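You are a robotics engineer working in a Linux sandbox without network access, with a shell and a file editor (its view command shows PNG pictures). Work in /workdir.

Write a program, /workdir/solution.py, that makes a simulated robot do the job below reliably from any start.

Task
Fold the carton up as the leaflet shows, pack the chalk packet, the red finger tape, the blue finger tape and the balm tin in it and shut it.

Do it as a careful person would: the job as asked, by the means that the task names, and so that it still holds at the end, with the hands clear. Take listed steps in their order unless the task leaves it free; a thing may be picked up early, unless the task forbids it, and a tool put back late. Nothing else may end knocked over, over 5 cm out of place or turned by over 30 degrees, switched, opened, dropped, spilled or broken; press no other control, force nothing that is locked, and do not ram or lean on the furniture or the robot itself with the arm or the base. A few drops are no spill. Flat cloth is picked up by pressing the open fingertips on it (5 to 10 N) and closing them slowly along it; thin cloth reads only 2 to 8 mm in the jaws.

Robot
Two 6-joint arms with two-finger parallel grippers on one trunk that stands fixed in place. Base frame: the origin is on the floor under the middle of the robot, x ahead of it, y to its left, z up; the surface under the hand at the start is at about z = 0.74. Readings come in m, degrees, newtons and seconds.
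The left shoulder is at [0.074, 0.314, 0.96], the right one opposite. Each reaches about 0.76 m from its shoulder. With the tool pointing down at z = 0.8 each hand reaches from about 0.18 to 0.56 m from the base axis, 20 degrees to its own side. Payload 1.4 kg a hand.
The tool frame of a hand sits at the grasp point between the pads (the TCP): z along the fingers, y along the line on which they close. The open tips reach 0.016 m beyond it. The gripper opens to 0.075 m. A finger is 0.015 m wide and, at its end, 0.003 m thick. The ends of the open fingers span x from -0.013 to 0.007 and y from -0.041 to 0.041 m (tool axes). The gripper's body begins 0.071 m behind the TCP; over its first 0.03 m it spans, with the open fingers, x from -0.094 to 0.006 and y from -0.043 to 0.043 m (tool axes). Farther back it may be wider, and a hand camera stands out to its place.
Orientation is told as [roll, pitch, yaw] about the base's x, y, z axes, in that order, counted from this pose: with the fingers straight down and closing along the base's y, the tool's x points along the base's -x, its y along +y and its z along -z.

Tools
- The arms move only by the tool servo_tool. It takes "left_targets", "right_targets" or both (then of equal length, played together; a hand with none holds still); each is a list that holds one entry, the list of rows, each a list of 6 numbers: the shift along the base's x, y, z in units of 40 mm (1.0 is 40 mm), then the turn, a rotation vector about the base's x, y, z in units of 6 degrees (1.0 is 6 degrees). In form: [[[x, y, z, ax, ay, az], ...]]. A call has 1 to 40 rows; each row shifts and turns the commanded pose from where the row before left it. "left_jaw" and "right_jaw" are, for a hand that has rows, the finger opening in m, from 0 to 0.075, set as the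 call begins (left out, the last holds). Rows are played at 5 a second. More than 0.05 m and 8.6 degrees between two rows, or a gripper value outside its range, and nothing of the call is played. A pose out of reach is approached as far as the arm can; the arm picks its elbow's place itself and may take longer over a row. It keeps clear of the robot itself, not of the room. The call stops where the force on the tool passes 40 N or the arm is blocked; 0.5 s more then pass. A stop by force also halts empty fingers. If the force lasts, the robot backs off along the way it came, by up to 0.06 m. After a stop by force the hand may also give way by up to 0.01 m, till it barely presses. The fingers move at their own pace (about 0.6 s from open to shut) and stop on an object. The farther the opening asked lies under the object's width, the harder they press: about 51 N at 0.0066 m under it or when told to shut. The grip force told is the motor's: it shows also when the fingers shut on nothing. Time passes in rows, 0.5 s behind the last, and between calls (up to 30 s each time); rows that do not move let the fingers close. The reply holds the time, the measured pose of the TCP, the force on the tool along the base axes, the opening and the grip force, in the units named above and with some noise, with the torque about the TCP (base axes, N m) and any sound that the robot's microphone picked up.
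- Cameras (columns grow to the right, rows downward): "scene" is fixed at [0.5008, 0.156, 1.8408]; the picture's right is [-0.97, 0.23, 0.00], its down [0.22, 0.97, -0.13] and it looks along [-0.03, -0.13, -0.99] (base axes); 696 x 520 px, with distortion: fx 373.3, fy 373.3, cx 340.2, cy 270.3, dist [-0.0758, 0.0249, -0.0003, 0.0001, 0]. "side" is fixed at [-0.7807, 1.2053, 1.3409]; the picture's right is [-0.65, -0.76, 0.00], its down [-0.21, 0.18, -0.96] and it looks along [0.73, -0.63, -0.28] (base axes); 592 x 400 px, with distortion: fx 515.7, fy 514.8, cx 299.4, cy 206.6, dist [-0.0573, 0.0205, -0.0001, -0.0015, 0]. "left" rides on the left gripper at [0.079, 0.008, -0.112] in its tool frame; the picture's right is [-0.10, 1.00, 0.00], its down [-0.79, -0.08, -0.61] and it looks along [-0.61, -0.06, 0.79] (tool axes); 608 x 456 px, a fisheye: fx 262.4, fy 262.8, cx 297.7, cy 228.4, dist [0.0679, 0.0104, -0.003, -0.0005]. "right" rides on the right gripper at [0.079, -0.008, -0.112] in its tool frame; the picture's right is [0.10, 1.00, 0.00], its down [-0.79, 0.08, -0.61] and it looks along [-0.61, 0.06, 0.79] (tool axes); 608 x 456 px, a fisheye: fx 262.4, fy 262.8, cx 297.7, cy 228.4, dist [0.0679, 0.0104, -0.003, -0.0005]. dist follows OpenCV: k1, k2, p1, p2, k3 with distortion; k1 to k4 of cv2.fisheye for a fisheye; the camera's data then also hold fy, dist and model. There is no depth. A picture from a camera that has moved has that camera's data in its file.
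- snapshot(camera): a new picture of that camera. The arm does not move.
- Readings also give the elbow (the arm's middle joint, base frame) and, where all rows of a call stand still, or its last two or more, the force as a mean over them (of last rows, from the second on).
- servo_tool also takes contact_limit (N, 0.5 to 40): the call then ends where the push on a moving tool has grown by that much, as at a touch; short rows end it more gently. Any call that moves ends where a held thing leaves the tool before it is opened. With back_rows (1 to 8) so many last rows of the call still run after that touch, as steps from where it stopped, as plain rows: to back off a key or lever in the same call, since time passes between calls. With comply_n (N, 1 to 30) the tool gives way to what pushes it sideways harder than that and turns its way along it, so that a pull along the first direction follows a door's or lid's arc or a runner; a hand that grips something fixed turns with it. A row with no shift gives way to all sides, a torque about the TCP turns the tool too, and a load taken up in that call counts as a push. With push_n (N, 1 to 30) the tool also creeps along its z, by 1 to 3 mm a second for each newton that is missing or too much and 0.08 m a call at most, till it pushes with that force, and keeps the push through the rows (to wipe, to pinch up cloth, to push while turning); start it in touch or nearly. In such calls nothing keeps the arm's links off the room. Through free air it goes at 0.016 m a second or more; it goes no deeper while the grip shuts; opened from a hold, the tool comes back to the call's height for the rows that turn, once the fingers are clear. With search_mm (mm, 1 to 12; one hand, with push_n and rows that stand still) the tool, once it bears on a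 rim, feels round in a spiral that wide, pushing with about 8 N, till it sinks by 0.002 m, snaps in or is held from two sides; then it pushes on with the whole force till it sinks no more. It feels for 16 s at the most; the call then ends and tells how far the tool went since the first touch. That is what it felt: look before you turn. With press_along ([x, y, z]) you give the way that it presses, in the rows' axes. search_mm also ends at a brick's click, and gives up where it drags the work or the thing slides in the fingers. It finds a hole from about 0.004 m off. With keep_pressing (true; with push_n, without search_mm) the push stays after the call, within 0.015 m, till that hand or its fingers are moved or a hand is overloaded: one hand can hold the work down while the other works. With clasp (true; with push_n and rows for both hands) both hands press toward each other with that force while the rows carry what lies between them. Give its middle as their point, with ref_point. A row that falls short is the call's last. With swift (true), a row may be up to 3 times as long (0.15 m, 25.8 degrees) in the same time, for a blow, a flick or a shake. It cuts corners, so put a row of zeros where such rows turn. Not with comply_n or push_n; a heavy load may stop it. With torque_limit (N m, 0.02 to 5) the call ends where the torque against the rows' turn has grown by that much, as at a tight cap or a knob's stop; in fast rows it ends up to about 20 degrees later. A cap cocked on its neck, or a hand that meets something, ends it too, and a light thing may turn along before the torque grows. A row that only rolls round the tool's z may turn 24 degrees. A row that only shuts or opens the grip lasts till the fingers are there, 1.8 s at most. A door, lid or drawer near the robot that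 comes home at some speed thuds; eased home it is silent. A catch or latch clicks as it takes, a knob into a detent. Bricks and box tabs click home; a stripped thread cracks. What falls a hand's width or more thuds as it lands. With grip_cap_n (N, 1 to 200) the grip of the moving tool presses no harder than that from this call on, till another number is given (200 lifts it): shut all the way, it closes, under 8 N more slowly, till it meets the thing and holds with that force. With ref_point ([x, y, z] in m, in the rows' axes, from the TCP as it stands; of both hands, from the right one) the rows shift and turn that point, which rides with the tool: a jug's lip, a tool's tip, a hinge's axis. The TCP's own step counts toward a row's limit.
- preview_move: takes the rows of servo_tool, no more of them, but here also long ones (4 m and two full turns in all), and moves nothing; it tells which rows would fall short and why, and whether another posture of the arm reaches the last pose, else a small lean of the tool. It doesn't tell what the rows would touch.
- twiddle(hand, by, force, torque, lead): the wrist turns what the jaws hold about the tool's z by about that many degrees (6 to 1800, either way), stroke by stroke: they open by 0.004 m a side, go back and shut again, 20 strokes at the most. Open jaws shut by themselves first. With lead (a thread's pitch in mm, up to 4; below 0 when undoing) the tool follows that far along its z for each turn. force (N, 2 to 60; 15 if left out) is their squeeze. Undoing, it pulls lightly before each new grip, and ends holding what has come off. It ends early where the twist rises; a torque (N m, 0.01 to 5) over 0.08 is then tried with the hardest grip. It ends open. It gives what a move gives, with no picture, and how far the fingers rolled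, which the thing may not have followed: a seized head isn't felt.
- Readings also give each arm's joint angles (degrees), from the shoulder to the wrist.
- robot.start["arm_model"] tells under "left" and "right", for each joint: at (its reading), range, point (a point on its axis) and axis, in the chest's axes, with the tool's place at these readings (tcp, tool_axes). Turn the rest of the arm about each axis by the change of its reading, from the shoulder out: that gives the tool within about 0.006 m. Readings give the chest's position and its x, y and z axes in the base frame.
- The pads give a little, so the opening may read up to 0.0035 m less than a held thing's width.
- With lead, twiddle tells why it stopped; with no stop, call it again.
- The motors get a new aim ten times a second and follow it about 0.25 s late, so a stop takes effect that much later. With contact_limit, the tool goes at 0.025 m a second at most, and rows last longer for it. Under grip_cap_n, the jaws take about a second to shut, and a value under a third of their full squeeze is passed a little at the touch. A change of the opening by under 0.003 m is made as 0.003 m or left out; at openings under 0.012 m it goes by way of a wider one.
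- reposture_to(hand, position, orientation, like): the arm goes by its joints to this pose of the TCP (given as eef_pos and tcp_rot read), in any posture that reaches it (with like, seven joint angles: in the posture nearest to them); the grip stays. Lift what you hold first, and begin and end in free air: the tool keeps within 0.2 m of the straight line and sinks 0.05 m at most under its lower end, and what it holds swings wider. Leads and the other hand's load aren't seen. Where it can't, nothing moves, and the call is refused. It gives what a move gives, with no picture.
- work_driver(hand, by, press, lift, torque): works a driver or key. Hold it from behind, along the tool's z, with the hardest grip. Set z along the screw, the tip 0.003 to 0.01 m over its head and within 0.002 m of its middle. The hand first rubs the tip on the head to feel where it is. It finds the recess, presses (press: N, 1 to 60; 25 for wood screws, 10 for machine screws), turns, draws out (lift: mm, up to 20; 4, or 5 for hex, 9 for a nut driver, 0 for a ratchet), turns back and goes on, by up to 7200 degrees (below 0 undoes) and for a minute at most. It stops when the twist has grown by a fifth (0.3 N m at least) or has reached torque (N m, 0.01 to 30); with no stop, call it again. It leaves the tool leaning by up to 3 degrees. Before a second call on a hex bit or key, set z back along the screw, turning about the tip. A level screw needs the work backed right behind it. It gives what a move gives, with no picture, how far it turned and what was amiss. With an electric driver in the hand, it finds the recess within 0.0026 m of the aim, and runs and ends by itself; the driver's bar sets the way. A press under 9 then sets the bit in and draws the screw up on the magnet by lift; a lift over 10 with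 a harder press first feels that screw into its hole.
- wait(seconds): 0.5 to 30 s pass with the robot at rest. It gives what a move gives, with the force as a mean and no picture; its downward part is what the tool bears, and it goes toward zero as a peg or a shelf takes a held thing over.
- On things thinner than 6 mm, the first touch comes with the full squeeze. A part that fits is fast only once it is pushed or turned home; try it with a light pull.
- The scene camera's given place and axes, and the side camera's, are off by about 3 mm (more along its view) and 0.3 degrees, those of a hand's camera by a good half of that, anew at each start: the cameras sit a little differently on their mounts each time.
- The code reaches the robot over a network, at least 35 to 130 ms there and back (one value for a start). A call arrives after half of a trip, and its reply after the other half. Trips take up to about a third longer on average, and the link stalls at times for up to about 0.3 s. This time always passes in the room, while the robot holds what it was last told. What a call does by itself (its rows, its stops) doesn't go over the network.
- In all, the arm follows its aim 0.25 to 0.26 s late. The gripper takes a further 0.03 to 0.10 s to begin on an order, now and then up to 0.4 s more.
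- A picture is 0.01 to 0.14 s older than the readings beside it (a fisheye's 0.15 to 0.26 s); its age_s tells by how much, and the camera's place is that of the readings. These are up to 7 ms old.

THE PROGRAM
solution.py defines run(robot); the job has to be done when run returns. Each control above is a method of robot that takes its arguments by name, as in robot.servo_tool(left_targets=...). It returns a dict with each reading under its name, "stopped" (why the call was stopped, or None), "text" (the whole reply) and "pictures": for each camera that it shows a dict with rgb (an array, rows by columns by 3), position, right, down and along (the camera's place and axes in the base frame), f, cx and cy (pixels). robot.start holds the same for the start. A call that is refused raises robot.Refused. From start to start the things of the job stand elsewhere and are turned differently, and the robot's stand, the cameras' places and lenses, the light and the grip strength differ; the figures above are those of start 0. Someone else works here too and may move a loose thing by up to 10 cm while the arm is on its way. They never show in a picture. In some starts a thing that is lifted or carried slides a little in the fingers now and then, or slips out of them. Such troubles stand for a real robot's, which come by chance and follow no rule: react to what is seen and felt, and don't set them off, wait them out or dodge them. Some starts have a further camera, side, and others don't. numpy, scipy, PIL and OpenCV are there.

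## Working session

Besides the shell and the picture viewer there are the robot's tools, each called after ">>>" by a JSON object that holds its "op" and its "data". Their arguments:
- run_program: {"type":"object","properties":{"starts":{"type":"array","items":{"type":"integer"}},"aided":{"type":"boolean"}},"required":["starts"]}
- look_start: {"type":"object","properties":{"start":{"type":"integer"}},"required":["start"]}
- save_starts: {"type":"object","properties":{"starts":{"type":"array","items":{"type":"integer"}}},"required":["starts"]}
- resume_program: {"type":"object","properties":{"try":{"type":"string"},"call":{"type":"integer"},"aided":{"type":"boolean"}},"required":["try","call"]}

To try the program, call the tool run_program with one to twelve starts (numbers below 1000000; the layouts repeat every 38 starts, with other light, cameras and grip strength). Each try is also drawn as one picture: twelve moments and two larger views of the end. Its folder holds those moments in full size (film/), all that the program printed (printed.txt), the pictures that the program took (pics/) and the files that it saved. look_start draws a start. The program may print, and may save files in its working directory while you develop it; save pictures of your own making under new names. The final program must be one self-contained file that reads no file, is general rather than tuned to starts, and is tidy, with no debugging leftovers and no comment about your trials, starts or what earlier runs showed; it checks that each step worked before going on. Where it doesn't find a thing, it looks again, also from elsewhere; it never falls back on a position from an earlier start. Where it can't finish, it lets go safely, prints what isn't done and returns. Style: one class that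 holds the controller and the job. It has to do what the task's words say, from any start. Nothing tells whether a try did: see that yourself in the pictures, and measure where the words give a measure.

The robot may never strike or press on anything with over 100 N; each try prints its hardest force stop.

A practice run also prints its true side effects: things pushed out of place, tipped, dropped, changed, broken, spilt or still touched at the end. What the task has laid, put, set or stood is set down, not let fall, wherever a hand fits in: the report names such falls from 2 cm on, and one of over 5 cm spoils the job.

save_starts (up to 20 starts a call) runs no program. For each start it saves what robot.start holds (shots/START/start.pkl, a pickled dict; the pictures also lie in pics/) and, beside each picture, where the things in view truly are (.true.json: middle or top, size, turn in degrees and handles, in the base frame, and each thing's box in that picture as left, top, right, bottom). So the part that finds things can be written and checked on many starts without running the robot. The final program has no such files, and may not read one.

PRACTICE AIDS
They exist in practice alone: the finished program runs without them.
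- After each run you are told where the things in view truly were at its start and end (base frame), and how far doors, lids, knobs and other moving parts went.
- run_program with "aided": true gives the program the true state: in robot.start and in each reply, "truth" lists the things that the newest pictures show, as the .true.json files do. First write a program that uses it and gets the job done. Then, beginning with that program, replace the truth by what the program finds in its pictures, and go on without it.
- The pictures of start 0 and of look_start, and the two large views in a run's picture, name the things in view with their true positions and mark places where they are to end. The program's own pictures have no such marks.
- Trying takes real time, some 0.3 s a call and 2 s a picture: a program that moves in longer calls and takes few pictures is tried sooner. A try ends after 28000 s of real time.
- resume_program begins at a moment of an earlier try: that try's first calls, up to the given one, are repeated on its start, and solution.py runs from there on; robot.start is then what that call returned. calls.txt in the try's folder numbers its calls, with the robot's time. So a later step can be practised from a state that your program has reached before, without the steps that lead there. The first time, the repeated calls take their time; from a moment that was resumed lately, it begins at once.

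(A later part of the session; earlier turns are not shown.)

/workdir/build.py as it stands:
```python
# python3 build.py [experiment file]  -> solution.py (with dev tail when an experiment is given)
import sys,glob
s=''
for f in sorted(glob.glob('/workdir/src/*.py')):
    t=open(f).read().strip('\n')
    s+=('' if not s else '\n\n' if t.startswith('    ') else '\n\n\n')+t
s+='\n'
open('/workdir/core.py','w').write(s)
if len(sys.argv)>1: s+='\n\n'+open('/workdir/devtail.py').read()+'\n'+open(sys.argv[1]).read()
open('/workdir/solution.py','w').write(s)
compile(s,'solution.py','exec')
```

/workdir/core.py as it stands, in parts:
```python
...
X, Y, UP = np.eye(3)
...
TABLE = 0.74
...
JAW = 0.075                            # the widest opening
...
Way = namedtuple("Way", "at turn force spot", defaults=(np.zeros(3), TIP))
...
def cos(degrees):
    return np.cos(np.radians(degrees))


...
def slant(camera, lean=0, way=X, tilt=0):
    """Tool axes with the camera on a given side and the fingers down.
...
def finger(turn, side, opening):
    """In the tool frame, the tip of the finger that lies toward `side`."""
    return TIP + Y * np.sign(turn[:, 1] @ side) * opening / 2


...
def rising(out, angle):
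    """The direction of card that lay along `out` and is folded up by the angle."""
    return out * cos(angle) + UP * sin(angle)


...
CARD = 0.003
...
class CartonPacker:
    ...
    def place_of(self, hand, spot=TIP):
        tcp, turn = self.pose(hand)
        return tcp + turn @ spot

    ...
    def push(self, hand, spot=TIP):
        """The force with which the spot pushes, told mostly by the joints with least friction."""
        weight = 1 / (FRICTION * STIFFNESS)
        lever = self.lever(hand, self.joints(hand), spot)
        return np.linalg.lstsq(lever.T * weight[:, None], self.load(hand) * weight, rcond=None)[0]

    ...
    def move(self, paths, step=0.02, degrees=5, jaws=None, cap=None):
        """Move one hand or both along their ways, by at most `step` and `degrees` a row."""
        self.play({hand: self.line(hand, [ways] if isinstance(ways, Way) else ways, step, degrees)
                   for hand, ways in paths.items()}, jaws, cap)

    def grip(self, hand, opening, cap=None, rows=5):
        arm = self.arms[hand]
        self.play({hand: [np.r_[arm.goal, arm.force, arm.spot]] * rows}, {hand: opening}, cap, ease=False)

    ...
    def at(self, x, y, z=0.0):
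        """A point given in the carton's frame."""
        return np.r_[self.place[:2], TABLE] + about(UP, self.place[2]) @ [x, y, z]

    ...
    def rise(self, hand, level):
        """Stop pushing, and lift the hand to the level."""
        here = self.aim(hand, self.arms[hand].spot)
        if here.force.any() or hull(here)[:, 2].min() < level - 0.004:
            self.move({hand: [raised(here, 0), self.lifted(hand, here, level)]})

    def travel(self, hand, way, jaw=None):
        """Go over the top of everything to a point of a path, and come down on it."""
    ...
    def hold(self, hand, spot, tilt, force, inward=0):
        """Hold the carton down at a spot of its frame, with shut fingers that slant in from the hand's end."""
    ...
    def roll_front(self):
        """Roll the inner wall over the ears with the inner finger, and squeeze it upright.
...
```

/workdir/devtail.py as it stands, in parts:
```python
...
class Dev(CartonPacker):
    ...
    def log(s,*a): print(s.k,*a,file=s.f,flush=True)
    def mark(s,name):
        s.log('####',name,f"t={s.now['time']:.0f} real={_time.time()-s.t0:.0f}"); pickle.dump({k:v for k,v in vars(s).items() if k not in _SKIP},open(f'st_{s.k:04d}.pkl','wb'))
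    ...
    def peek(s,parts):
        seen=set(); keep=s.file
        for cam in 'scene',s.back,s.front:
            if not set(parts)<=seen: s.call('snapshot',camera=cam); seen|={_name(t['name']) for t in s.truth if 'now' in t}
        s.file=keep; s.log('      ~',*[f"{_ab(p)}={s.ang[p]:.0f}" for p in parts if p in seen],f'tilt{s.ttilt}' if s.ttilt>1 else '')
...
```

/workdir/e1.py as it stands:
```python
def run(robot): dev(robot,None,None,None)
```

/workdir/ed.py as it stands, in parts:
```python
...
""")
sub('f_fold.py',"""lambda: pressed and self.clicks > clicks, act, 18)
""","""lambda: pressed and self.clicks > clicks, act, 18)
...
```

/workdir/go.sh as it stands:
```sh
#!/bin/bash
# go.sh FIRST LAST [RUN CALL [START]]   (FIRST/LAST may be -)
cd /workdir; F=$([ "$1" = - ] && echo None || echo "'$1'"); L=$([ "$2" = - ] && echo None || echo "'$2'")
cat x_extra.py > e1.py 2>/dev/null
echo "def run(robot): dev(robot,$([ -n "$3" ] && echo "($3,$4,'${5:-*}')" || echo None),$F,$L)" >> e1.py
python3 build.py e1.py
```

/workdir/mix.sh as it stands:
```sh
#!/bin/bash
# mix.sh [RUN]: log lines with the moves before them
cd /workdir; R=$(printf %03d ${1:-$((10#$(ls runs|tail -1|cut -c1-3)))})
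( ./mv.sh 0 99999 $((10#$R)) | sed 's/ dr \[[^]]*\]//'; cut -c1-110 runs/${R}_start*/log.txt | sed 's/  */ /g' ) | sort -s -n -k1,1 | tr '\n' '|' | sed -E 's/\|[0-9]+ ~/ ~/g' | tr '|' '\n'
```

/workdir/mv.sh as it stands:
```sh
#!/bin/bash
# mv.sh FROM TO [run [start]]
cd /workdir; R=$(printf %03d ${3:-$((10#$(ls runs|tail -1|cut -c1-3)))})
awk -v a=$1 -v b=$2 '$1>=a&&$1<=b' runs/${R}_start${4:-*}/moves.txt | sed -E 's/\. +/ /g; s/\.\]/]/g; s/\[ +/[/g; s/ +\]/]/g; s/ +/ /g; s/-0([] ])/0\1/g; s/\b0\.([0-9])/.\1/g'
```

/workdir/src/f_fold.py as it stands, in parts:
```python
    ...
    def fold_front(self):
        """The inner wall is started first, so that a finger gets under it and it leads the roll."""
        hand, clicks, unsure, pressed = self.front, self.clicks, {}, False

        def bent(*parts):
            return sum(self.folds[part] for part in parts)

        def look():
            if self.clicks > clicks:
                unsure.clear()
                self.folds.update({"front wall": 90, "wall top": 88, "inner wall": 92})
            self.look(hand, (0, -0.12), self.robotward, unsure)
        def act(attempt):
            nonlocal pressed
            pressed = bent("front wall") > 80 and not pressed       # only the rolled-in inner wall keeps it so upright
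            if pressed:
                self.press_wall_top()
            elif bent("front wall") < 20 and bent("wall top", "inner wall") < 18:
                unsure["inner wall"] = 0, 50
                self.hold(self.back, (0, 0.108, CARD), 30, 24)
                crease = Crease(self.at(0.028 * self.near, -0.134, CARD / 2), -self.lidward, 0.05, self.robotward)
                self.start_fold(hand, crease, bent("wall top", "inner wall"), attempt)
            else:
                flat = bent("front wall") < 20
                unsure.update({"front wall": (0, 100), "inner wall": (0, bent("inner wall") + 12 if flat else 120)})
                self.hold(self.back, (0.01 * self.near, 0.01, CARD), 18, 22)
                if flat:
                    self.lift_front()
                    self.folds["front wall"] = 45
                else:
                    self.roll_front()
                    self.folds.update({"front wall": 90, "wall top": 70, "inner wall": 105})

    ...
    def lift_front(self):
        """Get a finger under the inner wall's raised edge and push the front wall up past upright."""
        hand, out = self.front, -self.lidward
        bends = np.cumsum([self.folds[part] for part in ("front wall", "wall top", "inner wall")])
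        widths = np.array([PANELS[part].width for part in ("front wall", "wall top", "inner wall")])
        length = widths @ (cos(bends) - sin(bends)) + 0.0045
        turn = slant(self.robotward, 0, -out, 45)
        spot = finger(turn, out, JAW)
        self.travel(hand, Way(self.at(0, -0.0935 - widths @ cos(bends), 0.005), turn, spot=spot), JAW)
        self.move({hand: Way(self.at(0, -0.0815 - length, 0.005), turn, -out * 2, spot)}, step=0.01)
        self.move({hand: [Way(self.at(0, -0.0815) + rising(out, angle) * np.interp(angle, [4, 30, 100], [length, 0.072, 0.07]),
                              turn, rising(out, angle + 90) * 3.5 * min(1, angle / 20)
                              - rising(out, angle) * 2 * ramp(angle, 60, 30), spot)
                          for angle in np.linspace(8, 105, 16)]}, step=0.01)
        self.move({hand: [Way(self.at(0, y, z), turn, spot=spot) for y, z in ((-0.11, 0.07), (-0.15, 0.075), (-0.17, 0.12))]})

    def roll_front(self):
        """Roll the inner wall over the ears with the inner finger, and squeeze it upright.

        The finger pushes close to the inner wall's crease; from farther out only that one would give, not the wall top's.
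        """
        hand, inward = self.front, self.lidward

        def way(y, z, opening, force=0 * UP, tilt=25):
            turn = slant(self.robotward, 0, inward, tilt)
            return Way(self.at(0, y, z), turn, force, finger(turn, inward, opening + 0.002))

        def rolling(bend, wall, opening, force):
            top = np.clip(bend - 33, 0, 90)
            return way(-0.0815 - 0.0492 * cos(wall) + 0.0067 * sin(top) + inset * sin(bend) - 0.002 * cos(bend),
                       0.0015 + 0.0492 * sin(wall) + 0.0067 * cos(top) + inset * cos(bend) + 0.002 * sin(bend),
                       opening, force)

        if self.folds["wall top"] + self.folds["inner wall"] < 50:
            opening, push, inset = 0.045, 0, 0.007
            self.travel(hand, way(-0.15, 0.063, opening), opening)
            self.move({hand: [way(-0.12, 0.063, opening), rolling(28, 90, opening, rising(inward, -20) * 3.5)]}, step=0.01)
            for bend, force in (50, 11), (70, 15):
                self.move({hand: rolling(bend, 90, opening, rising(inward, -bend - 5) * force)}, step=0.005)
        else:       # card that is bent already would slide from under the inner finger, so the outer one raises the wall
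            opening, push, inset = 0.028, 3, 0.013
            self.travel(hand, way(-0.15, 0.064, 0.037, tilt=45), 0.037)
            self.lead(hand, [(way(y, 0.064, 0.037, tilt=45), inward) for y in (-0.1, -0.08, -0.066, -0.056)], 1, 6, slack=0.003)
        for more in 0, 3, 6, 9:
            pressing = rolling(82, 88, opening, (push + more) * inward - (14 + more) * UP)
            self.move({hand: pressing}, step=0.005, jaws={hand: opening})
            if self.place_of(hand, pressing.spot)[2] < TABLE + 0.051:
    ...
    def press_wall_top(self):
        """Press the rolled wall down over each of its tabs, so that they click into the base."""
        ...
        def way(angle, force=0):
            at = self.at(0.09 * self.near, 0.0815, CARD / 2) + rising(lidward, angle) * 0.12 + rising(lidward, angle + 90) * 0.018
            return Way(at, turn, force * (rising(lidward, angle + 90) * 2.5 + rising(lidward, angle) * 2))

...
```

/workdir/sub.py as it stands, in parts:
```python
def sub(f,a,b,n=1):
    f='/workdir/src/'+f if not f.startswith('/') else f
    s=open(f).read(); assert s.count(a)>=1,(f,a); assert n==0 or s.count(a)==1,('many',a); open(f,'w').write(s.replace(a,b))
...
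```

```bash
cd /workdir && sed -n 1,60p src/a_shape.py; cat old/f_fold_118.py | sed -n '/def roll_front/,/def press_wall_top/p'
```

```text
# The blank, as it lies flat: x runs across it, y toward the lid, from the middle of the base.
# A panel hangs on its parent by a crease that lies `crease` metres `outward` from that middle.
Panel = namedtuple("Panel", "parent outward crease width outline")
CARD = 0.003
SIDE_NAMES = {1: "right", -1: "left"}
# Where a crease is worked: a point on it, the way out over the flat card, the card's width, the camera's side.
Crease = namedtuple("Crease", "at out width camera")


def strip(start, end, half_width, half_end=None):
    half_end = half_end or half_width
    return [(-half_width, start), (half_width, start), (half_end, end), (-half_end, end)]


def blank():
    panels = {
        "base": Panel(None, Y, 0, 0, strip(-0.0815, 0.0815, 0.0965)),
        "front wall": Panel("base", -Y, 0.0815, 0.0492, strip(-0.0815, -0.1307, 0.0965)),
        "wall top": Panel("front wall", -Y, 0.1307, 0.0067, strip(-0.1307, -0.1374, 0.094)),
        "inner wall": Panel("wall top", -Y, 0.1374, 0.0466, strip(-0.1374, -0.1845, 0.094, 0.091)),
        "back wall": Panel("base", Y, 0.0815, 0.049, strip(0.0815, 0.1304, 0.0965)),
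        "lid": Panel("back wall", Y, 0.1304, 0.153, strip(0.1304, 0.2835, 0.092)),
        "flap": Panel("lid", Y, 0.2835, 0.0415, strip(0.2835, 0.325, 0.087, 0.076))}
    for sign, name in SIDE_NAMES.items():
        side = f"{name} side"
        for part, panel in {
            side: Panel("base", sign * X, 0.0965, 0.0492, [
                (0.0965, -0.078), (0.1457, -0.078), (0.1457, 0.078), (0.0965, 0.078)]),
            f"{name} front ear": Panel(side, -Y, 0.078, 0.0595, [
                (0.0985, -0.078), (0.1445, -0.078), (0.143, -0.1165), (0.1325, -0.1375), (0.0985, -0.1375)]),
            f"{name} back ear": Panel(side, Y, 0.078, 0.0565, [
                (0.0985, 0.078), (0.1445, 0.078), (0.143, 0.118), (0.1325, 0.1345), (0.0985, 0.1345)]),
            f"{name} wing": Panel("lid", sign * X, 0.092, 0.0407, [
                (0.092, 0.136), (0.107, 0.144), (0.121, 0.16), (0.1327, 0.181), (0.1327, 0.261), (0.092, 0.276)]),
        }.items():
            panels[part] = panel._replace(outline=[(sign * x, y) for x, y in panel.outline])
    return panels


def prism(outline, low, high):
    return np.array([(x, y, z) for z in (low, high) for x, y in outline])


def faces(outline):
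    """The ten planes (normal, offset) that bound a piece of card; some may repeat."""
    corners = prism(outline, 0, 0)[:len(outline)]
    normals = np.cross(np.roll(corners, -1, 0) - corners, UP)
    normals *= np.sign(((corners - corners.mean(0)) * normals).sum(1))[:, None]
    normals /= np.linalg.norm(normals, axis=1)[:, None]
    planes = np.c_[normals, (normals * corners).sum(1)]
    return np.vstack([np.r_[UP, CARD], np.r_[-UP, 0], np.resize(planes, (6, 4))])


def rims(panels, spacing=0.004):
    """Points along both rims of every panel: rows of place, direction and the panel's number."""
    rows = []
    for number, panel in enumerate(panels.values()):
        for a, b in zip(np.array(panel.outline), np.roll(panel.outline, -1, 0)):
            count = int(np.linalg.norm(b - a) / spacing)
            rows += [[*(a + (b - a) * (k + 0.5) / count), z, *unit(b - a), 0, number]
    def roll_front(self):
        """Roll the inner wall over the ears with the inner finger, close to its crease, and squeeze it upright."""
        hand, inward = self.front, self.lidward

        def way(y, z, opening, force=0 * UP, tilt=25):
            turn = slant(self.robotward, 0, inward, tilt)
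            return Way(self.at(0, y, z), turn, force, finger(turn, inward, opening + 0.002))

        def rolling(bend, wall, opening, force):
            top = np.clip(bend - 33, 0, 90)
            return way(-0.0815 - 0.0492 * cos(wall) + 0.0067 * sin(top) + 0.013 * sin(bend) - 0.002 * cos(bend),
                       0.0015 + 0.0492 * sin(wall) + 0.0067 * cos(top) + 0.013 * cos(bend) + 0.002 * sin(bend),
                       opening, force)

        if self.folds["wall top"] + self.folds["inner wall"] < 50:
            opening, push = 0.045, 0
            self.travel(hand, way(-0.15, 0.068, opening), opening)
            self.move({hand: [way(-0.12, 0.068, opening), rolling(20, 90, opening, rising(inward, -10) * 4)]}, step=0.01)
            for bend, force in (45, 11), (65, 13):
                self.move({hand: rolling(bend, 90, opening, rising(inward, -bend) * force)}, step=0.005)
        else:       # card that is bent already would slide from under the inner finger, so the outer one raises the wall
            self.travel(hand, way(-0.15, 0.064, 0.037, tilt=45), 0.037)
            self.lead(hand, [(way(y, 0.064, 0.037, tilt=45), inward) for y in (-0.1, -0.08, -0.066, -0.056)], 1, 6, slack=0.003)
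            opening, push = 0.028, 3
        for more in 0, 3, 6, 9:
            pressing = rolling(82, 88, opening, (push + more) * inward - (14 + more) * UP)
            self.move({hand: pressing}, step=0.005, jaws={hand: opening})
            if self.place_of(hand, pressing.spot)[2] < TABLE + 0.051:
                break
        else:
            self.rise(hand, TABLE + 0.1)
            raise Fault("the inner wall does not go over the ears")
        self.move({hand: rolling(90, 88, 0.026, -14 * UP)}, step=0.005, jaws={hand: 0.026})
        for z, tilt in (0.044, 22), (0.036, 15), (0.026, 8):
            self.move({hand: way(-0.083 + 0.026 * cos(tilt), z, 0.026, -13 * UP, tilt)}, step=0.005)
        for z, opening in (0.02, 0.016), (0.016, 0.009):
            self.move({hand: Way(self.at(0, -0.078, z), slant(self.robotward), -8 * UP)}, step=0.006, jaws={hand: opening})
        self.grip(hand, 0.009, rows=4)
        self.move({hand: Way(self.at(0, -0.078, 0.012), slant(self.robotward))})
        for opening in 0.03, 0.06:
            self.grip(hand, opening, rows=4)
        self.rise(hand, TABLE + 0.1)

    def press_wall_top(self):
```

```bash
cd /workdir && cat sub.py && cp src/f_fold.py old/f_fold_123.py && python3 - <<'E'
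from sub import *
sub('f_fold.py','''        """The inner wall is started first, so that a finger gets under it and it leads the roll."""
        hand, clicks, unsure, pressed = self.front, self.clicks, {}, False
''','''        """The inner wall is started first, but only so far that a finger gets under it: its crease has to stay stiff."""
        hand, clicks, unsure, pressed, started = self.front, self.clicks, {}, False, False
''')
sub('f_fold.py','''            nonlocal pressed
''','''            nonlocal pressed, started
''')
sub('f_fold.py','''            elif bent("front wall") < 20 and bent("wall top", "inner wall") < 18:
                unsure["inner wall"] = 0, 50
''','''            elif bent("front wall") < 20 and bent("wall top", "inner wall") < (6 if started else 18):
                unsure["inner wall"], started = (0, 50), True
''')
sub('f_fold.py','''                if flat:
                    self.lift_front()
''','''                if flat:
                    started = False
                    self.lift_front()
''')
sub('f_fold.py','''self.at(0, -0.0935 - widths @ cos(bends), 0.005), turn, spot=spot), JAW)''','''self.at(0, -0.0935 - widths @ cos(bends), 0.002), turn, spot=spot), JAW)''')
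sub('f_fold.py','''self.at(0, -0.0815 - length, 0.005), turn, -out * 2, spot)''','''self.at(0, -0.0815 - length, 0.002), turn, -out * 2.5, spot)''')
sub('f_fold.py','''opening, push, inset = 0.045, 0, 0.007
            self.travel(hand, way(-0.15, 0.063, opening), opening)
            self.move({hand: [way(-0.12, 0.063, opening), rolling(28, 90, opening, rising(inward, -20) * 3.5)]}, step=0.01)
            for bend, force in (50, 11), (70, 15):
                self.move({hand: rolling(bend, 90, opening, rising(inward, -bend - 5) * force)}, step=0.005)''','''opening, push, inset = 0.045, 0, 0.011
            self.travel(hand, way(-0.15, 0.067, opening), opening)
            self.move({hand: [way(-0.12, 0.067, opening), rolling(20, 90, opening, rising(inward, -10) * 4)]}, step=0.01)
            for bend, force in (45, 12), (65, 14):
                self.move({hand: rolling(bend, 90, opening, rising(inward, -bend) * force)}, step=0.005)''')
E
echo "PEEK['roll_front']=['front wall','wall top','inner wall']" > x_extra.py; ./go.sh front front 123 750 68
```

```text
def sub(f,a,b,n=1):
    f='/workdir/src/'+f if not f.startswith('/') else f
    s=open(f).read(); assert s.count(a)>=1,(f,a); assert n==0 or s.count(a)==1,('many',a); open(f,'w').write(s.replace(a,b))
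def between(f,a,b,new):
    f='/workdir/src/'+f if not f.startswith('/') else f
    s=open(f).read(); i=s.index(a); j=s.index(b,i+1) if b else len(s); open(f,'w').write(s[:i]+new+s[j:])
```

>>> {"op": "resume_program", "data": {"try": "runs/123_start68", "call": 750, "aided": true}}

```text
start 68: the program ran to its end; ended at 1446 s after 700 calls; force stops 0; side effects: none; picture: runs/124_start68/film.png
truly, at the start (base frame, m): carton middle [0.432, 0.123, 0.741], turned -158.0 degrees; chalk packet middle [0.58, 0.322, 0.752], turned 98.0 degrees; carton inside top [0.433, 0.122, 0.743], turned -158.0 degrees; finger tape middle [0.336, 0.388, 0.75], turned 156.0 degrees; finger tape middle [0.409, -0.254, 0.75], turned -98.0 degrees; balm tin middle [0.469, -0.358, 0.75], turned -3.0 degrees; carton front wall middle [0.392, 0.222, 0.741], turned to -0.0 degrees (shut 90.0, open 0.0); carton wall top middle [0.381, 0.247, 0.741], turned to -0.0 degrees (shut 90.0, open 0.0); carton right front ear middle [0.279, 0.177, 0.741], turned to -0.0 degrees (shut 90.0, open 0.0); carton inner wall middle [0.371, 0.273, 0.741], turned to -0.0 degrees (shut 90.0, open 0.0); carton right lid wing middle [0.41, -0.113, 0.741], turned to 0.0 degrees (shut 90.0, open 0.0); carton right back ear middle [0.36, -0.02, 0.741], turned to 0.0 degrees (shut 90.0, open 0.0); carton right side middle [0.32, 0.077, 0.741], turned to 0.0 degrees (shut 90.0, open 0.0); carton left front ear middle [0.503, 0.269, 0.741], turned to -0.0 degrees (shut 90.0, open 0.0); carton left side middle [0.544, 0.169, 0.741], turned to 0.0 degrees (shut 90.0, open 0.0); carton back wall middle [0.472, 0.025, 0.741], turned to -0.0 degrees (shut 90.0, open 0.0)
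truly, at the end (base frame, m): carton middle [0.415, 0.057, 0.742], turned -179.0 degrees; chalk packet middle [0.528, 0.42, 0.752], turned 14.0 degrees; carton inside top [0.415, 0.055, 0.743], turned -179.0 degrees; finger tape middle [0.336, 0.388, 0.75], turned 156.0 degrees; finger tape middle [0.357, -0.343, 0.75], turned -114.0 degrees; balm tin middle [0.469, -0.358, 0.75], turned -3.0 degrees; carton wall top middle [0.414, 0.135, 0.791], turned to 89.6 degrees (shut 90.0, open 0.0); carton front wall middle [0.414, 0.139, 0.766], turned to 89.4 degrees (shut 90.0, open 0.0); carton inner wall middle [0.414, 0.131, 0.766], turned to 89.5 degrees (shut 90.0, open 0.0); carton right front ear middle [0.347, 0.134, 0.766], turned to 89.6 degrees (shut 90.0, open 0.0); carton left front ear middle [0.481, 0.136, 0.766], turned to 89.6 degrees (shut 90.0, open 0.0); carton right side middle [0.319, 0.056, 0.766], turned to 90.4 degrees (shut 90.0, open 0.0); carton left side middle [0.511, 0.058, 0.766], turned to 90.3 degrees (shut 90.0, open 0.0); carton lid flap middle [0.418, -0.247, 0.742], turned to 0.2 degrees (shut 90.0, open 0.0); carton right back ear middle [0.347, -0.024, 0.766], turned to 85.4 degrees (shut 90.0, open 0.0); carton left back ear middle [0.485, -0.021, 0.766], turned to 89.0 degrees (shut 90.0, open 0.0)
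truly, parts that move: carton front wall turns from 90 (shut) to 0 (open) degrees: -0 at the start, -0.1 to 90.7 on the way, 89.4 at the end; carton wall top turns from 90 (shut) to 0 (open) degrees: -0 at the start, -0 to 97.7 on the way, 89.6 at the end; carton right front ear turns from 90 (shut) to 0 (open) degrees: -0 at the start, -70.6 to 164.8 on the way, 89.6 at the end; carton inner wall turns from 90 (shut) to 0 (open) degrees: -0 at the start, -0.3 to 108.9 on the way, 89.5 at the end; carton right lid wing turns from 90 (shut) to 0 (open) degrees: 0 at the start, 0 to 0.1 on the way, 0.1 at the end; carton right back ear turns from 90 (shut) to 0 (open) degrees: 0 at the start, -70.6 to 163.7 on the way, 85.4 at the end; carton right side turns from 90 (shut) to 0 (open) degrees: 0 at the start, 0 to 158.3 on the way, 90.4 at the end; carton left front ear turns from 90 (shut) to 0 (open) degrees: -0 at the start, -35.6 to 165.6 on the way, 89.6 at the end
```

```bash
cd /workdir && ./mix.sh | cut -c1-150 | tail -60
```

```text
1323 r [132 392 143] err [-4.5 3.5 3] F [0 -1 -2] w .0 g 34.5
1325 l [-40 -78 84] err [.2 0 4.9] F [0 0 -2] w .0 g 38.9
1327 l [-42 -77 65] err [1.8 -1.5 4.7] F [0 0 -2] w .0 g 39.0
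1329 l [-39 -78 54] err [-1.3 -.1 1.1] F [0 0 -8] w .0 g 38.7
1331 l [-41 -77 56] err [.5 -1.5 3] F [0 0 -19] w .0 g 39.2
1333 l [-39 -77 54] err [-.7 -.5 1] F [0 1 -28] w .0 g 38.9
1335 l [-40 -77 80] err [.3 -.7 .7] F [0 0 -3] w .0 g 38.3
1337 l [40 -78 81] err [.2 -.1 1.6] F [0 0 -4] w .0 g 38.7
1339 l [38 -77 64] err [1.7 -1.4 4.2] F [0 0 -4] w .0 g 38.5
1341 l [42 -79 53] err [-1.8 .8 .4] F [0 0 -10] w .0 g 38.4
1343 l [40 -78 55] err [-.4 -.4 1.6] F [0 1 -19] w .0 g 38.4
1345 l [41 -79 53] err [-1.4 .5 .3] F [0 1 -29] w .0 g 38.7
1348 l [40 -78 80] err [.2 -.5 .1] F [0 0 -3] w .0 g 38.7
1350 l [1 -119 92] err [-.5 -1.1 1.7] F [1 0 -1] w 75.0 g .1
1352 le [0.413 0.057] 180.9 q=0.84 e=[ 1.7 -0.9 -0.1] fw=88/90 iw=20/107
1355 r [11 10 97] err [-.6 -.1 4.8] F [0 0 -1] w .0 g 34.6
1357 r [11 8 14] err [-.7 2.2 5.1] F [0 0 0] w .0 g 34.8
1359 r [14 8 8] err [-4.2 1.9 5.3] F [0 -1 -22] w .0 g 35.1
1359 #### roll_front t=1364 real=759
1361 l [-2 -151 123] err [2.2 .8 1] F [0 0 1] w 37.0 g .2
1363 l [-1 -150 65] err [.8 .1 .9] F [0 0 1] w 37.0 g .0
1365 l [2 -96 64] err [-1.7 -3.7 .5] F [1 1 1] w 37.0 g .0 ~ fw=90 wt=70 iw=107 
1368 l [0 -79 64] err [-.2 -.9 -.5] F [0 0 0] w 37.0 g .1 ~ fw=90 wt=70 iw=107 
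1371 l [0 -66 64] err [.1 .2 .3] F [1 -1 -1] w 37.0 g .0 ~ fw=90 wt=70 iw=107 
1374 l [1 -55 64] err [-.6 -1.4 -.4] F [0 0 0] w 37.0 g .0 ~ fw=90 wt=70 iw=107 
1377 l [-1 -64 50] err [1 -1.9 -8.4] F [0 -1 -10] w 28.3 g 1.3 ~ fw=75 wt=57 iw=65 
1380 l [-2 -65 49] err [2.3 .4 -7.3] F [0 1 -11] w 26.6 g 6.7 ~ fw=76 wt=52 iw=71 
1383 !! STOP stopped in row 6 (left hand): the held thing left the tool; the commanded pose is now the measure
1385 l [-2 -62 49] err [2 3.2 4.9] F [0 -2 -15] w 26.0 g 4.0 ~ fw=77 wt=48 iw=77 
1388 l [6 -62 9] err [-5.8 4.2 -27.2] F [0 2 -2] w 25.6 g 1.5 ~ fw=89 wt=78 iw=90 
1391 l [7 -61 2] err [-6.6 3.6 -23.6] F [0 2 -3] w 25.5 g 1.0 ~ fw=89 wt=78 iw=90 
1394 l [8 -72 1] err [-7.8 -6.1 -18.6] F [1 2 -1] w 18.0 g 13.1 ~ fw=89 wt=76 iw=93 
1397 l [7 -76 2] err [-6.8 -2.3 -14.2] F [1 1 -2] w 9.2 g 5.9 ~ fw=90 wt=72 iw=108 
1399 l [7 -76 2] err [-6.7 -2.2 -14.2] F [1 1 -2] w 9.2 g 5.5 ~ fw=90 wt=72 iw=108 
1402 l [8 -77 1] err [-7.8 -1 -11.3] F [1 1 5] w 9.2 g 6.0 ~ fw=90 wt=72 iw=108 
1404 l [8 -82 1] err [-7.6 4.4 -10.8] F [1 0 5] w 30.1 g .1 ~ fw=90 wt=75 iw=104 
1406 l [7 -89 3] err [-7.1 11.3 -9.2] F [1 -2 4] w 60.1 g .1 ~ fw=90 wt=76 iw=103 
1409 l [-3 -83 97] err [2.7 5.4 -3.3] F [0 -1 2] w 60.1 g .2
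1413 l [2 -119 91] err [-1.9 -1 1.1] F [1 0 -1] w 75.0 g .1
1415 le [0.413 0.057] 180.6 q=0.83 e=[ 2.2 -0.9 -0.4] fw=88/90 iw=24/102
1415 > press_wall_top
1417 r [21 12 82] err [-10.1 -2.6 -10.4] F [0 -1 2] w .0 g 34.6
1420 r [131 394 140] err [-3.6 1.4 -.5] F [0 0 1] w .0 g 34.3
1422 l [-40 -76 84] err [0 -1.8 4.5] F [0 0 -2] w .0 g 38.6
1424 l [-41 -76 64] err [1 -2 4] F [0 0 -1] w .0 g 38.3
1426 l [-39 -76 53] err [-1.4 -1.6 0] F [0 0 -8] w .0 g 38.5
1426 SOUND heard: click, click
1428 l [-40 -76 54] err [0 -2.2 1.2] F [0 0 -17] w .0 g 38.7
1430 l [-40 -76 53] err [-.3 -1.6 .3] F [-1 1 -27] w .0 g 38.7
1432 l [-40 -76 79] err [.4 -2.1 -.4] F [0 0 -2] w .0 g 38.9
1434 l [41 -78 79] err [-.5 -.5 -1] F [0 0 -1] w .0 g 38.2
1436 l [39 -76 63] err [1.4 -2 2.7] F [0 0 -2] w .0 g 38.4
1438 l [43 -78 51] err [-2.9 .2 -1.8] F [0 0 -8] w .0 g 38.8
1440 l [41 -77 53] err [-1.2 -.7 -.1] F [0 0 -18] w .0 g 38.6
1442 l [42 -78 51] err [-1.8 .5 -1.7] F [-1 0 -27] w .0 g 38.7
1445 l [40 -77 77] err [-.5 -1 0] F [0 0 -2] w .0 g 38.5
1447 l [1 -119 92] err [-.7 -1.1 1.7] F [0 0 -1] w 75.0 g .0
1449 le [0.413 0.057] 180.9 q=0.73 e=[ 1.8 -0.7 -0.1]
1449 #### end t=1446 real=865
1450 truth {'rfe': 90, 'rs': 90, 'rw': 0, 'rbe': 85, 'fw': 89, 'wt': 90, 'iw': 90, 'bw': 0, 'l': 0, 'lfe': 90,
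```

```bash
cd /workdir && cat > rf.sh <<'E'
#!/bin/bash
# rf.sh [RUN]: compact front-roll story
./mix.sh $1 | grep -E '~|####|>|q=|SOUND|FAULT|EXC' | sed -E 's/ err \[[^]]*\]//; s/le \[[^]]*\] [-0-9.]+ //; s/ri \[[^]]*\] [-0-9.]+ //; s/e=\[[^]]*\]//; s/ g [0-9.]+//; s/ t=.*//; s/^([0-9]+) [lr] \[-?[0-9]+ /\1 [/; s/F \[-?[0-9]+ /F[/; s/(fw|wt|iw)=//g' | cut -c1-90
E
chmod +x rf.sh; ./rf.sh | head -75
```

```text
750 #### fold_front
755 q=0.71  rbe=80/86 lbe=83/89
755 > start_fold left 0.0 0.0
780 q=0.71  10/10 rbe=79/86
789 > lift_front
804 q=0.81  44/46 17/13 rs=93/86 rbe=79/86
804 #### roll_front
810 [-78 71] F[-4 -1] w 44.4 ~ 90 5 15 
813 [-69 66] F[-7 -6] w 44.5 ~ 91 25 28 
816 [-61 57] F[-3 -9] w 44.9 ~ 91 57 28 
819 [-65 45] F[3 -9] w 45.3 ~ 88 96 27 
822 [-64 44] F[2 -10] w 26.8 ~ 88 97 31 
825 [-57 37] F[1 -10] w 26.8 ~ 88 98 37 
828 [-58 17] F[2 -5] w 27.4 ~ 89 97 57 
831 [-57 7] F[2 -7] w 25.3 ~ 89 96 63 
834 [-73 6] F[2 -4] w 19.2 ~ 89 80 86 
837 [-77 6] F[1 -5] w 10.3 ~ 90 70 108 
839 [-78 6] F[1 -5] w 10.3 ~ 90 70 108 
842 [-78 5] F[0 2] w 10.2 ~ 90 70 109 
844 [-79 5] F[0 3] w 30.1 ~ 90 70 109 
846 [-80 5] F[0 3] w 60.1 ~ 90 70 109 
854 q=0.86  88/90 20/108
854 > press_wall_top
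887 q=0.83  88/90 20/106
894 #### roll_front
900 [-97 63] F[0 1] w 36.7 ~ 90 70 106 
903 [-79 63] F[0 0] w 36.7 ~ 90 70 106 
906 [-64 63] F[0 0] w 36.7 ~ 90 70 106 
909 [-56 63] F[0 -1] w 36.7 ~ 90 70 106 
912 [-64 32] F[2 -3] w 28.1 ~ 90 70 106 
915 [-63 31] F[5 -3] w 25.6 ~ 90 70 106 
918 [-62 21] F[3 -4] w 25.5 ~ 90 70 106 
921 [-65 10] F[2 -4] w 25.3 ~ 90 70 106 
924 [-65 2] F[1 -5] w 25.2 ~ 90 70 106 
927 [-77 2] F[1 -1] w 16.3 ~ 90 70 106 
930 [-76 2] F[1 -2] w 10.3 ~ 90 70 109 
932 [-76 2] F[1 -2] w 10.3 ~ 90 70 109 
935 [-76 1] F[1 5] w 10.3 ~ 90 70 109 
937 [-82 1] F[0 5] w 30.3 ~ 90 70 109 
939 [-85 2] F[-1 4] w 60.1 ~ 90 70 109 
947 q=0.83  88/90 24/109
947 > press_wall_top
980 q=0.82  88/90 20/107
987 #### roll_front
993 [-97 64] F[0 1] w 37.0 ~ 90 70 107 
996 [-80 63] F[0 0] w 37.0 ~ 90 70 107 
999 [-65 63] F[0 0] w 37.0 ~ 90 70 107 
1002 [-56 63] F[0 -1] w 37.0 ~ 90 70 107 
1005 [-65 34] F[1 -4] w 28.3 ~ 90 70 106 
1008 [-64 32] F[4 -3] w 25.8 ~ 90 70 106 
1011 [-62 21] F[3 -5] w 25.6 ~ 90 70 106 
1014 [-65 8] F[2 -2] w 25.5 ~ 90 70 106 
1017 [-65 2] F[1 -5] w 25.3 ~ 90 70 106 
1020 [-77 2] F[1 -1] w 16.5 ~ 90 70 106 
1023 [-76 2] F[1 -2] w 10.3 ~ 90 70 109 
1025 [-76 2] F[1 -3] w 10.3 ~ 90 70 109 
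1028 [-76 1] F[1 5] w 10.3 ~ 90 70 109 
1030 [-77 1] F[0 5] w 30.3 ~ 90 70 109 
1032 [-85 2] F[-1 4] w 60.3 ~ 90 70 109 
1040 q=0.85  88/90 17/108
1040 > press_wall_top
1073 q=0.82  88/90 20/107
1080 #### roll_front
1086 [-97 65] F[0 0] w 37.0 ~ 90 70 107 
1089 [-78 64] F[0 0] w 37.0 ~ 90 70 107 
1092 [-65 64] F[0 -1] w 37.0 ~ 90 70 107 
1095 [-55 64] F[0 0] w 37.0 ~ 90 70 106 
1098 [-64 33] F[2 -4] w 28.3 ~ 90 70 106 
1101 [-64 32] F[5 -3] w 25.8 ~ 90 70 106 
1104 [-62 20] F[3 -4] w 25.6 ~ 90 70 106 
1107 [-65 8] F[2 -2] w 25.5 ~ 90 70 106 
1110 [-65 2] F[1 -5] w 25.3 ~ 90 70 106 
1113 [-77 3] F[1 -2] w 16.5 ~ 90 70 106 
1116 [-75 3] F[1 -3] w 10.3 ~ 90 70 109 
1118 [-75 3] F[1 -3] w 10.3 ~ 90 70 109 
```

```bash
cd /workdir && ./mv.sh 826 848 123 70 | sed 's/ dr \[[^]]*\]//' | cut -c1-90; echo; ./mv.sh 858 872 123 71| sed 's/ dr \[[^]]*\]//' | cut -c1-90; echo;  ./mv.sh 925 940 123 65| sed 's/ dr \[[^]]*\]//' | cut -c1-90; echo; ./mv.sh 1010 1022 123 65| sed 's/ dr \[[^]]*\]//' | cut -c1-90; ./mix.sh 124 | grep -E '^83[4-9]|^84[0-6]' | cut -c1-120
```

```text
826 l [-2 -64 40] err [2 -7.1 -17.6] F [-1 2 -10] w 45.5 g 2.5
828 l [-1 -65 33] err [1 -5.3 -23] F [-1 5 -6] w 26.0 g 3.2
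830 l [0 -61 23] err [-.6 2.4 -20.6] F [-1 2 -6] w 25.9 g 2.4
832 l [3 -60 14] err [-3.2 2.2 -21.7] F [-1 2 -6] w 25.9 g 1.5
834 l [4 -58 8] err [-3.6 .4 -17.6] F [0 2 -6] w 26.0 g 2.2
836 l [5 -74 6] err [-5.2 -3.9 -13.7] F [0 1 -4] w 18.3 g 14.3
840 l [2 -79 2] err [-2.4 .8 -13.8] F [0 0 -3] w 9.2 g 5.5
841 l [2 -79 2] err [-2.3 .9 -13.8] F [0 0 -3] w 9.2 g 5.5
843 l [4 -80 1] err [-4.2 1.7 -10.7] F [0 0 4] w 9.2 g 5.6
844 l [4 -82 2] err [-4 4.2 -10.1] F [0 0 4] w 30.2 g .0
845 l [5 -84 3] err [-4.9 5.9 -9.1] F [0 -1 4] w 60.3 g .0
847 l [-1 -82 97] err [1 3.6 -3] F [0 -1 2] w 60.3 g .0

859 l [4 -60 13] err [-3.9 2.5 -23.5] F [0 2 -5] w 26.8 g 2.1
861 l [4 -58 6] err [-3.6 .7 -20.3] F [0 2 -6] w 25.4 g 14.7
863 l [6 -75 3] err [-6.2 -2.5 -16.5] F [0 1 -3] w 18.1 g 15.8
867 l [4 -80 4] err [-4.2 2.2 -11.8] F [0 0 -4] w 9.5 g 1.5
868 l [4 -80 4] err [-4.4 1.9 -11.7] F [0 0 -4] w 8.8 g 29.5
870 l [6 -81 3] err [-5.8 2.9 -9.3] F [1 0 3] w 9.6 g .2
871 l [6 -84 3] err [-5.9 5.9 -8.5] F [1 -1 3] w 29.6 g .1
872 l [6 -88 4] err [-5.8 10.3 -7.8] F [1 -2 3] w 59.5 g .0

925 l [3 -66 31] err [-2.9 -4.7 -25.5] F [0 5 -3] w 27.0 g 3.2
927 l [2 -62 25] err [-1.9 3.6 -19.3] F [0 2 -6] w 26.7 g 1.8
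929 l [5 -61 15] err [-4.7 3.2 -21.1] F [0 2 -5] w 26.7 g 2.1
931 l [6 -58 5] err [-6 1.3 -20.5] F [0 2 -5] w 25.5 g 16.4
933 l [7 -74 4] err [-7.5 -3.4 -16] F [0 1 -3] w 19.2 g 24.1
935 l [6 -79 4] err [-6.1 .8 -12] F [0 1 -4] w 10.5 g 11.7
936 l [6 -79 4] err [-6.1 .8 -12] F [0 0 -4] w 10.5 g 10.9
938 l [7 -79 3] err [-7.2 1.4 -8.9] F [1 0 3] w 10.5 g 10.8
939 l [7 -83 4] err [-7.2 5.8 -8.5] F [1 -1 3] w 30.2 g .1
940 l [6 -87 5] err [-5.7 8.9 -7.4] F [0 -1 3] w 60.2 g .0

1011 l [8 -74 4] err [-7.8 -4.1 -16.2] F [0 2 -1] w 17.0 g 10.2
1015 l [6 -79 4] err [-5.5 .8 -12.3] F [0 0 -3] w 9.5 g .6
1016 l [6 -78 4] err [-5.7 .2 -12.1] F [0 0 -2] w 9.5 g .3
1018 l [7 -79 3] err [-7.1 1.3 -9] F [1 0 4] w 9.5 g .3
1019 l [7 -81 3] err [-7 3.4 -8.5] F [1 0 4] w 29.5 g .0
1020 l [7 -86 4] err [-6.3 7.9 -7.6] F [0 -1 3] w 59.5 g .1
1022 l [-2 -82 97] err [1.7 3.8 -3.2] F [0 -1 1] w 59.5 g .0
834 l [4 -73 6] err [-4.2 -4.9 -14.4] F [0 2 -4] w 19.2 g 22.7 ~ fw=89 wt=80 iw=86 
837 l [3 -77 6] err [-3 -.7 -9.6] F [0 1 -5] w 10.3 g 11.2 ~ fw=90 wt=70 iw=108 
839 l [3 -78 6] err [-2.9 -.5 -9.7] F [0 1 -5] w 10.3 g 10.7 ~ fw=90 wt=70 iw=108 
842 l [4 -78 5] err [-4.1 0 -6.9] F [0 0 2] w 10.2 g 10.6 ~ fw=90 wt=70 iw=109 
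844 l [2 -79 5] err [-2.5 .8 -7.2] F [0 0 3] w 30.1 g .0 ~ fw=90 wt=70 iw=109 
846 l [3 -80 5] err [-2.6 1.7 -7.2] F [0 0 3] w 60.1 g .0 ~ fw=90 wt=70 iw=109 
```

```bash
cd /workdir && python3 - <<'E'
from sub import *
sub('f_fold.py','''            pressed = bent("front wall") > 80 and not pressed       # only the rolled-in inner wall keeps it so upright
            if pressed:
                self.press_wall_top()
''','''            if bent("front wall") > 80:         # only the rolled-in inner wall keeps it so upright
                if pressed:
                    self.hold(self.back, (0.01 * self.near, 0.01, CARD), 18, 22)
                    self.travel(hand, Way(self.at(0, -0.074, 0.03), slant(self.robotward)), 0.04)
                    self.squeeze_front(0.0055)
                self.press_wall_top()
                pressed = True
''')
sub('f_fold.py','''                flat = bent("front wall") < 20
''','''                flat, pressed = bent("front wall") < 20, False
''')
sub('f_fold.py','''        for z, opening in (0.02, 0.016), (0.016, 0.009):
            self.move({hand: Way(self.at(0, -0.078, z), slant(self.robotward), -8 * UP)}, step=0.006, jaws={hand: opening})
        self.grip(hand, 0.009, rows=4)
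        self.move({hand: Way(self.at(0, -0.078, 0.012), slant(self.robotward))})
        for opening in 0.03, 0.06:
            self.grip(hand, opening, rows=4)
        self.rise(hand, TABLE + 0.1)
''','''        self.squeeze_front(0.0065)

    def squeeze_front(self, opening):
        """Squeeze the inner wall against the ears, which slides its tabs over the base to their slots."""
        hand, turn = self.front, slant(self.robotward)
        for z, width in (0.02, 0.016), (0.016, opening):
            self.move({hand: Way(self.at(0, -0.078, z), turn, -5 * UP)}, step=0.006, jaws={hand: width})
        self.grip(hand, opening, rows=4)
        self.move({hand: Way(self.at(0, -0.078, 0.008), turn)})
        for width in 0.03, 0.06:
            self.grip(hand, width, rows=4)
        self.rise(hand, TABLE + 0.1)
''')
sub('f_fold.py','''        """Roll the inner wall over the ears with the inner finger, and squeeze it upright.
''','''        """Roll the inner wall over the ears and down with the inner finger.
''')
E
echo "PEEK['roll_front']=['front wall','wall top','inner wall']" > x_extra.py; ./go.sh front front 124 804 68
```

```text
(no output)
```

>>> {"op": "resume_program", "data": {"try": "runs/124_start68", "call": 804, "aided": true}}

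```text
start 68: the program ran to its end; ended at 1982 s after 977 calls; force stops 0; side effects: none; picture: runs/125_start68/film.png
truly, at the start (base frame, m): carton middle [0.432, 0.123, 0.741], turned -158.0 degrees; chalk packet middle [0.58, 0.322, 0.752], turned 98.0 degrees; carton inside top [0.433, 0.122, 0.743], turned -158.0 degrees; finger tape middle [0.336, 0.388, 0.75], turned 156.0 degrees; finger tape middle [0.409, -0.254, 0.75], turned -98.0 degrees; balm tin middle [0.469, -0.358, 0.75], turned -3.0 degrees; carton front wall middle [0.392, 0.222, 0.741], turned to -0.0 degrees (shut 90.0, open 0.0); carton wall top middle [0.381, 0.247, 0.741], turned to -0.0 degrees (shut 90.0, open 0.0); carton right front ear middle [0.279, 0.177, 0.741], turned to -0.0 degrees (shut 90.0, open 0.0); carton inner wall middle [0.371, 0.273, 0.741], turned to -0.0 degrees (shut 90.0, open 0.0); carton right lid wing middle [0.41, -0.113, 0.741], turned to 0.0 degrees (shut 90.0, open 0.0); carton right back ear middle [0.36, -0.02, 0.741], turned to 0.0 degrees (shut 90.0, open 0.0); carton right side middle [0.32, 0.077, 0.741], turned to 0.0 degrees (shut 90.0, open 0.0); carton left front ear middle [0.503, 0.269, 0.741], turned to -0.0 degrees (shut 90.0, open 0.0); carton left side middle [0.544, 0.169, 0.741], turned to 0.0 degrees (shut 90.0, open 0.0); carton back wall middle [0.472, 0.025, 0.741], turned to -0.0 degrees (shut 90.0, open 0.0)
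truly, at the end (base frame, m): carton middle [0.414, 0.056, 0.742], turned -179.0 degrees; chalk packet middle [0.528, 0.42, 0.752], turned 14.0 degrees; carton inside top [0.414, 0.054, 0.743], turned -179.0 degrees; finger tape middle [0.336, 0.388, 0.75], turned 156.0 degrees; finger tape middle [0.357, -0.343, 0.75], turned -114.0 degrees; balm tin middle [0.469, -0.358, 0.75], turned -3.0 degrees; carton wall top middle [0.413, 0.135, 0.792], turned to 70.3 degrees (shut 90.0, open 0.0); carton front wall middle [0.413, 0.138, 0.766], turned to 89.6 degrees (shut 90.0, open 0.0); carton inner wall middle [0.414, 0.13, 0.769], turned to 106.7 degrees (shut 90.0, open 0.0); carton right front ear middle [0.346, 0.134, 0.766], turned to 89.6 degrees (shut 90.0, open 0.0); carton left front ear middle [0.481, 0.135, 0.767], turned to 89.6 degrees (shut 90.0, open 0.0); carton right side middle [0.318, 0.055, 0.766], turned to 90.1 degrees (shut 90.0, open 0.0); carton left side middle [0.512, 0.057, 0.766], turned to 88.4 degrees (shut 90.0, open 0.0); carton right back ear middle [0.346, -0.025, 0.766], turned to 85.3 degrees (shut 90.0, open 0.0); carton lid flap middle [0.418, -0.248, 0.742], turned to 0.2 degrees (shut 90.0, open 0.0); carton left back ear middle [0.485, -0.022, 0.767], turned to 88.9 degrees (shut 90.0, open 0.0)
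truly, parts that move: carton front wall turns from 90 (shut) to 0 (open) degrees: -0 at the start, -0.1 to 90.8 on the way, 89.6 at the end; carton wall top turns from 90 (shut) to 0 (open) degrees: -0 at the start, -0 to 97.7 on the way, 70.3 at the end; carton right front ear turns from 90 (shut) to 0 (open) degrees: -0 at the start, -0 to 95.8 on the way, 89.6 at the end; carton inner wall turns from 90 (shut) to 0 (open) degrees: -0 at the start, -0.3 to 110.4 on the way, 106.7 at the end; carton right lid wing turns from 90 (shut) to 0 (open) degrees: 0 at the start, 0 to 0.1 on the way, 0.1 at the end; carton right back ear turns from 90 (shut) to 0 (open) degrees: 0 at the start, 0 to 85.5 on the way, 85.3 at the end; carton right side turns from 90 (shut) to 0 (open) degrees: 0 at the start, 0 to 90.2 on the way, 90.1 at the end; carton left front ear turns from 90 (shut) to 0 (open) degrees: -0 at the start, -0 to 95.9 on the way, 89.6 at the end
```

```bash
cd /workdir && ./rf.sh | head -50; ./mv.sh 825 845 | sed 's/ dr \[[^]]*\]//' | cut -c1-90
```

```text
804 #### fold_front
809 q=0.78  rs=94/86 rbe=80/86
809 #### roll_front
815 [-79 70] F[-4 -1] w 44.2 ~ 90 5 16 
818 [-69 66] F[-7 -7] w 44.4 ~ 91 24 28 
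821 [-63 57] F[-3 -10] w 44.9 ~ 91 56 28 
824 [-66 45] F[3 -9] w 45.1 ~ 88 97 27 
827 [-66 45] F[2 -11] w 26.7 ~ 88 97 29 
830 [-58 38] F[1 -11] w 26.6 ~ 88 98 35 
833 [-58 21] F[2 -7] w 26.1 ~ 89 98 55 
836 [-57 8] F[2 -6] w 26.1 ~ 89 97 61 
839 [-74 6] F[1 0] w 18.0 ~ 89 78 90 
842 [-79 7] F[0 -1] w 9.0 ~ 90 70 110 
844 [-78 7] F[0 -1] w 9.0 ~ 90 70 110 
847 [-79 6] F[0 1] w 9.0 ~ 90 70 110 
849 [-78 5] F[0 2] w 30.0 ~ 90 70 109 
851 [-78 5] F[0 2] w 60.0 ~ 90 70 109 
859 q=0.83  88/90 24/108 rs=95/90 rbe=80/86
859 > press_wall_top
892 q=0.80  88/90 17/106 rs=96/90 rbe=79/86
914 > press_wall_top
947 q=0.82  88/90 12/107 rs=96/90 rbe=80/86
969 > press_wall_top
1002 q=0.84  88/90 75/70 17/107 rs=96/90 rbe=79/86
1024 > press_wall_top
1057 q=0.84  88/90 76/70 13/107 rs=96/90 rbe=79/86
1079 > press_wall_top
1112 q=0.86  88/90 77/70 13/107 rs=96/90 rbe=80/85
1134 > press_wall_top
1167 q=0.82  88/90 78/70 13/107 rs=95/90 rbe=80/85
1189 > press_wall_top
1222 q=0.86  88/90 78/70 13/107 rs=96/90 rbe=80/85
1246 > press_wall_top
1281 q=0.81  88/90 77/70 4/107 rs=97/90 rbe=78/85
1303 > press_wall_top
1336 q=0.83  88/90 77/70 13/107 rs=96/90 rbe=79/85
1358 > press_wall_top
1391 q=0.84  88/90 77/70 13/107 rs=96/90 rbe=80/85
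1415 > press_wall_top
1450 q=0.83  88/90 77/70 13/107 rs=96/90 rbe=79/85
1472 > press_wall_top
1505 q=0.84  88/90 77/70 13/107 rs=95/90 rbe=80/85
1527 > press_wall_top
1560 q=0.83  88/90 77/70 13/107 rs=95/90 rbe=80/85
1582 > press_wall_top
1615 q=0.81  88/90 77/70 13/107 rs=96/90 rbe=79/85
1637 > press_wall_top
1670 q=0.83  88/90 77/70 13/107 rs=96/90 rbe=80/85
1692 > press_wall_top
1725 q=0.84  88/90 77/70 13/107 rs=96/90 rbe=80/85
827 l [-3 -66 45] err [3.1 -1 -11.6] F [-1 2 -11] w 26.7 g 2.6
830 l [-3 -58 38] err [2.8 -1.2 -5.8] F [0 1 -11] w 26.6 g 2.3
833 l [0 -58 21] err [-.2 -.1 -15.3] F [0 2 -7] w 26.1 g 1.7
836 l [2 -57 8] err [-1.6 -.4 -17.9] F [0 2 -6] w 26.1 g 1.8
839 l [4 -74 6] err [-4.4 -3.6 -13.8] F [0 1 0] w 18.0 g 14.3
842 l [3 -79 7] err [-2.8 .5 -9.4] F [0 0 -1] w 9.0 g 14.6
844 l [3 -78 7] err [-3 .1 -9.4] F [0 0 -1] w 9.0 g 15.0
```

```bash
cd /workdir && cat > x_extra.py <<'E'
P=['front wall','wall top','inner wall']
def pk(c,tag=''):
    c.peek(P); c.log('   =',tag,[round(c.ang[p],1) for p in P],'z',round((c.place_of(c.front)[2]-TABLE)*1e3),'w',round(c.width(c.front)*1e3,1),'g',c.now[c.front+'_gripper_force'],'F',c.push(c.front).round())
def _x(c):
    h=c.front; turn=slant(c.robotward)
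    c.hold(c.back,(0.01*c.near,0.01,CARD),18,22); c.roll_front(); pk(c,'rolled'); c.mark('rolled')
    c.travel(h,Way(c.at(0,-.077,.018),turn),.04); pk(c,'down')
    c.grip(h,0,cap=20,rows=8); pk(c,'cap20')
    c.move({h:Way(c.at(0,-.078,.018),turn,-15*UP)}); pk(c,'push15')
    for cap in 14,10,7,4:
        c.grip(h,0,cap=cap,rows=5); pk(c,f'cap{cap}')
    c.move({h:Way(c.at(0,-.078,.01),turn)}); c.grip(h,.03,cap=200); pk(c,'open'); c.rise(h,TABLE+.1)
_f=_flat; _flat=lambda c:_f(c)+[('x',lambda:_x(c))]
E
./go.sh x x 124 804 68
```

```text
(no output)
```

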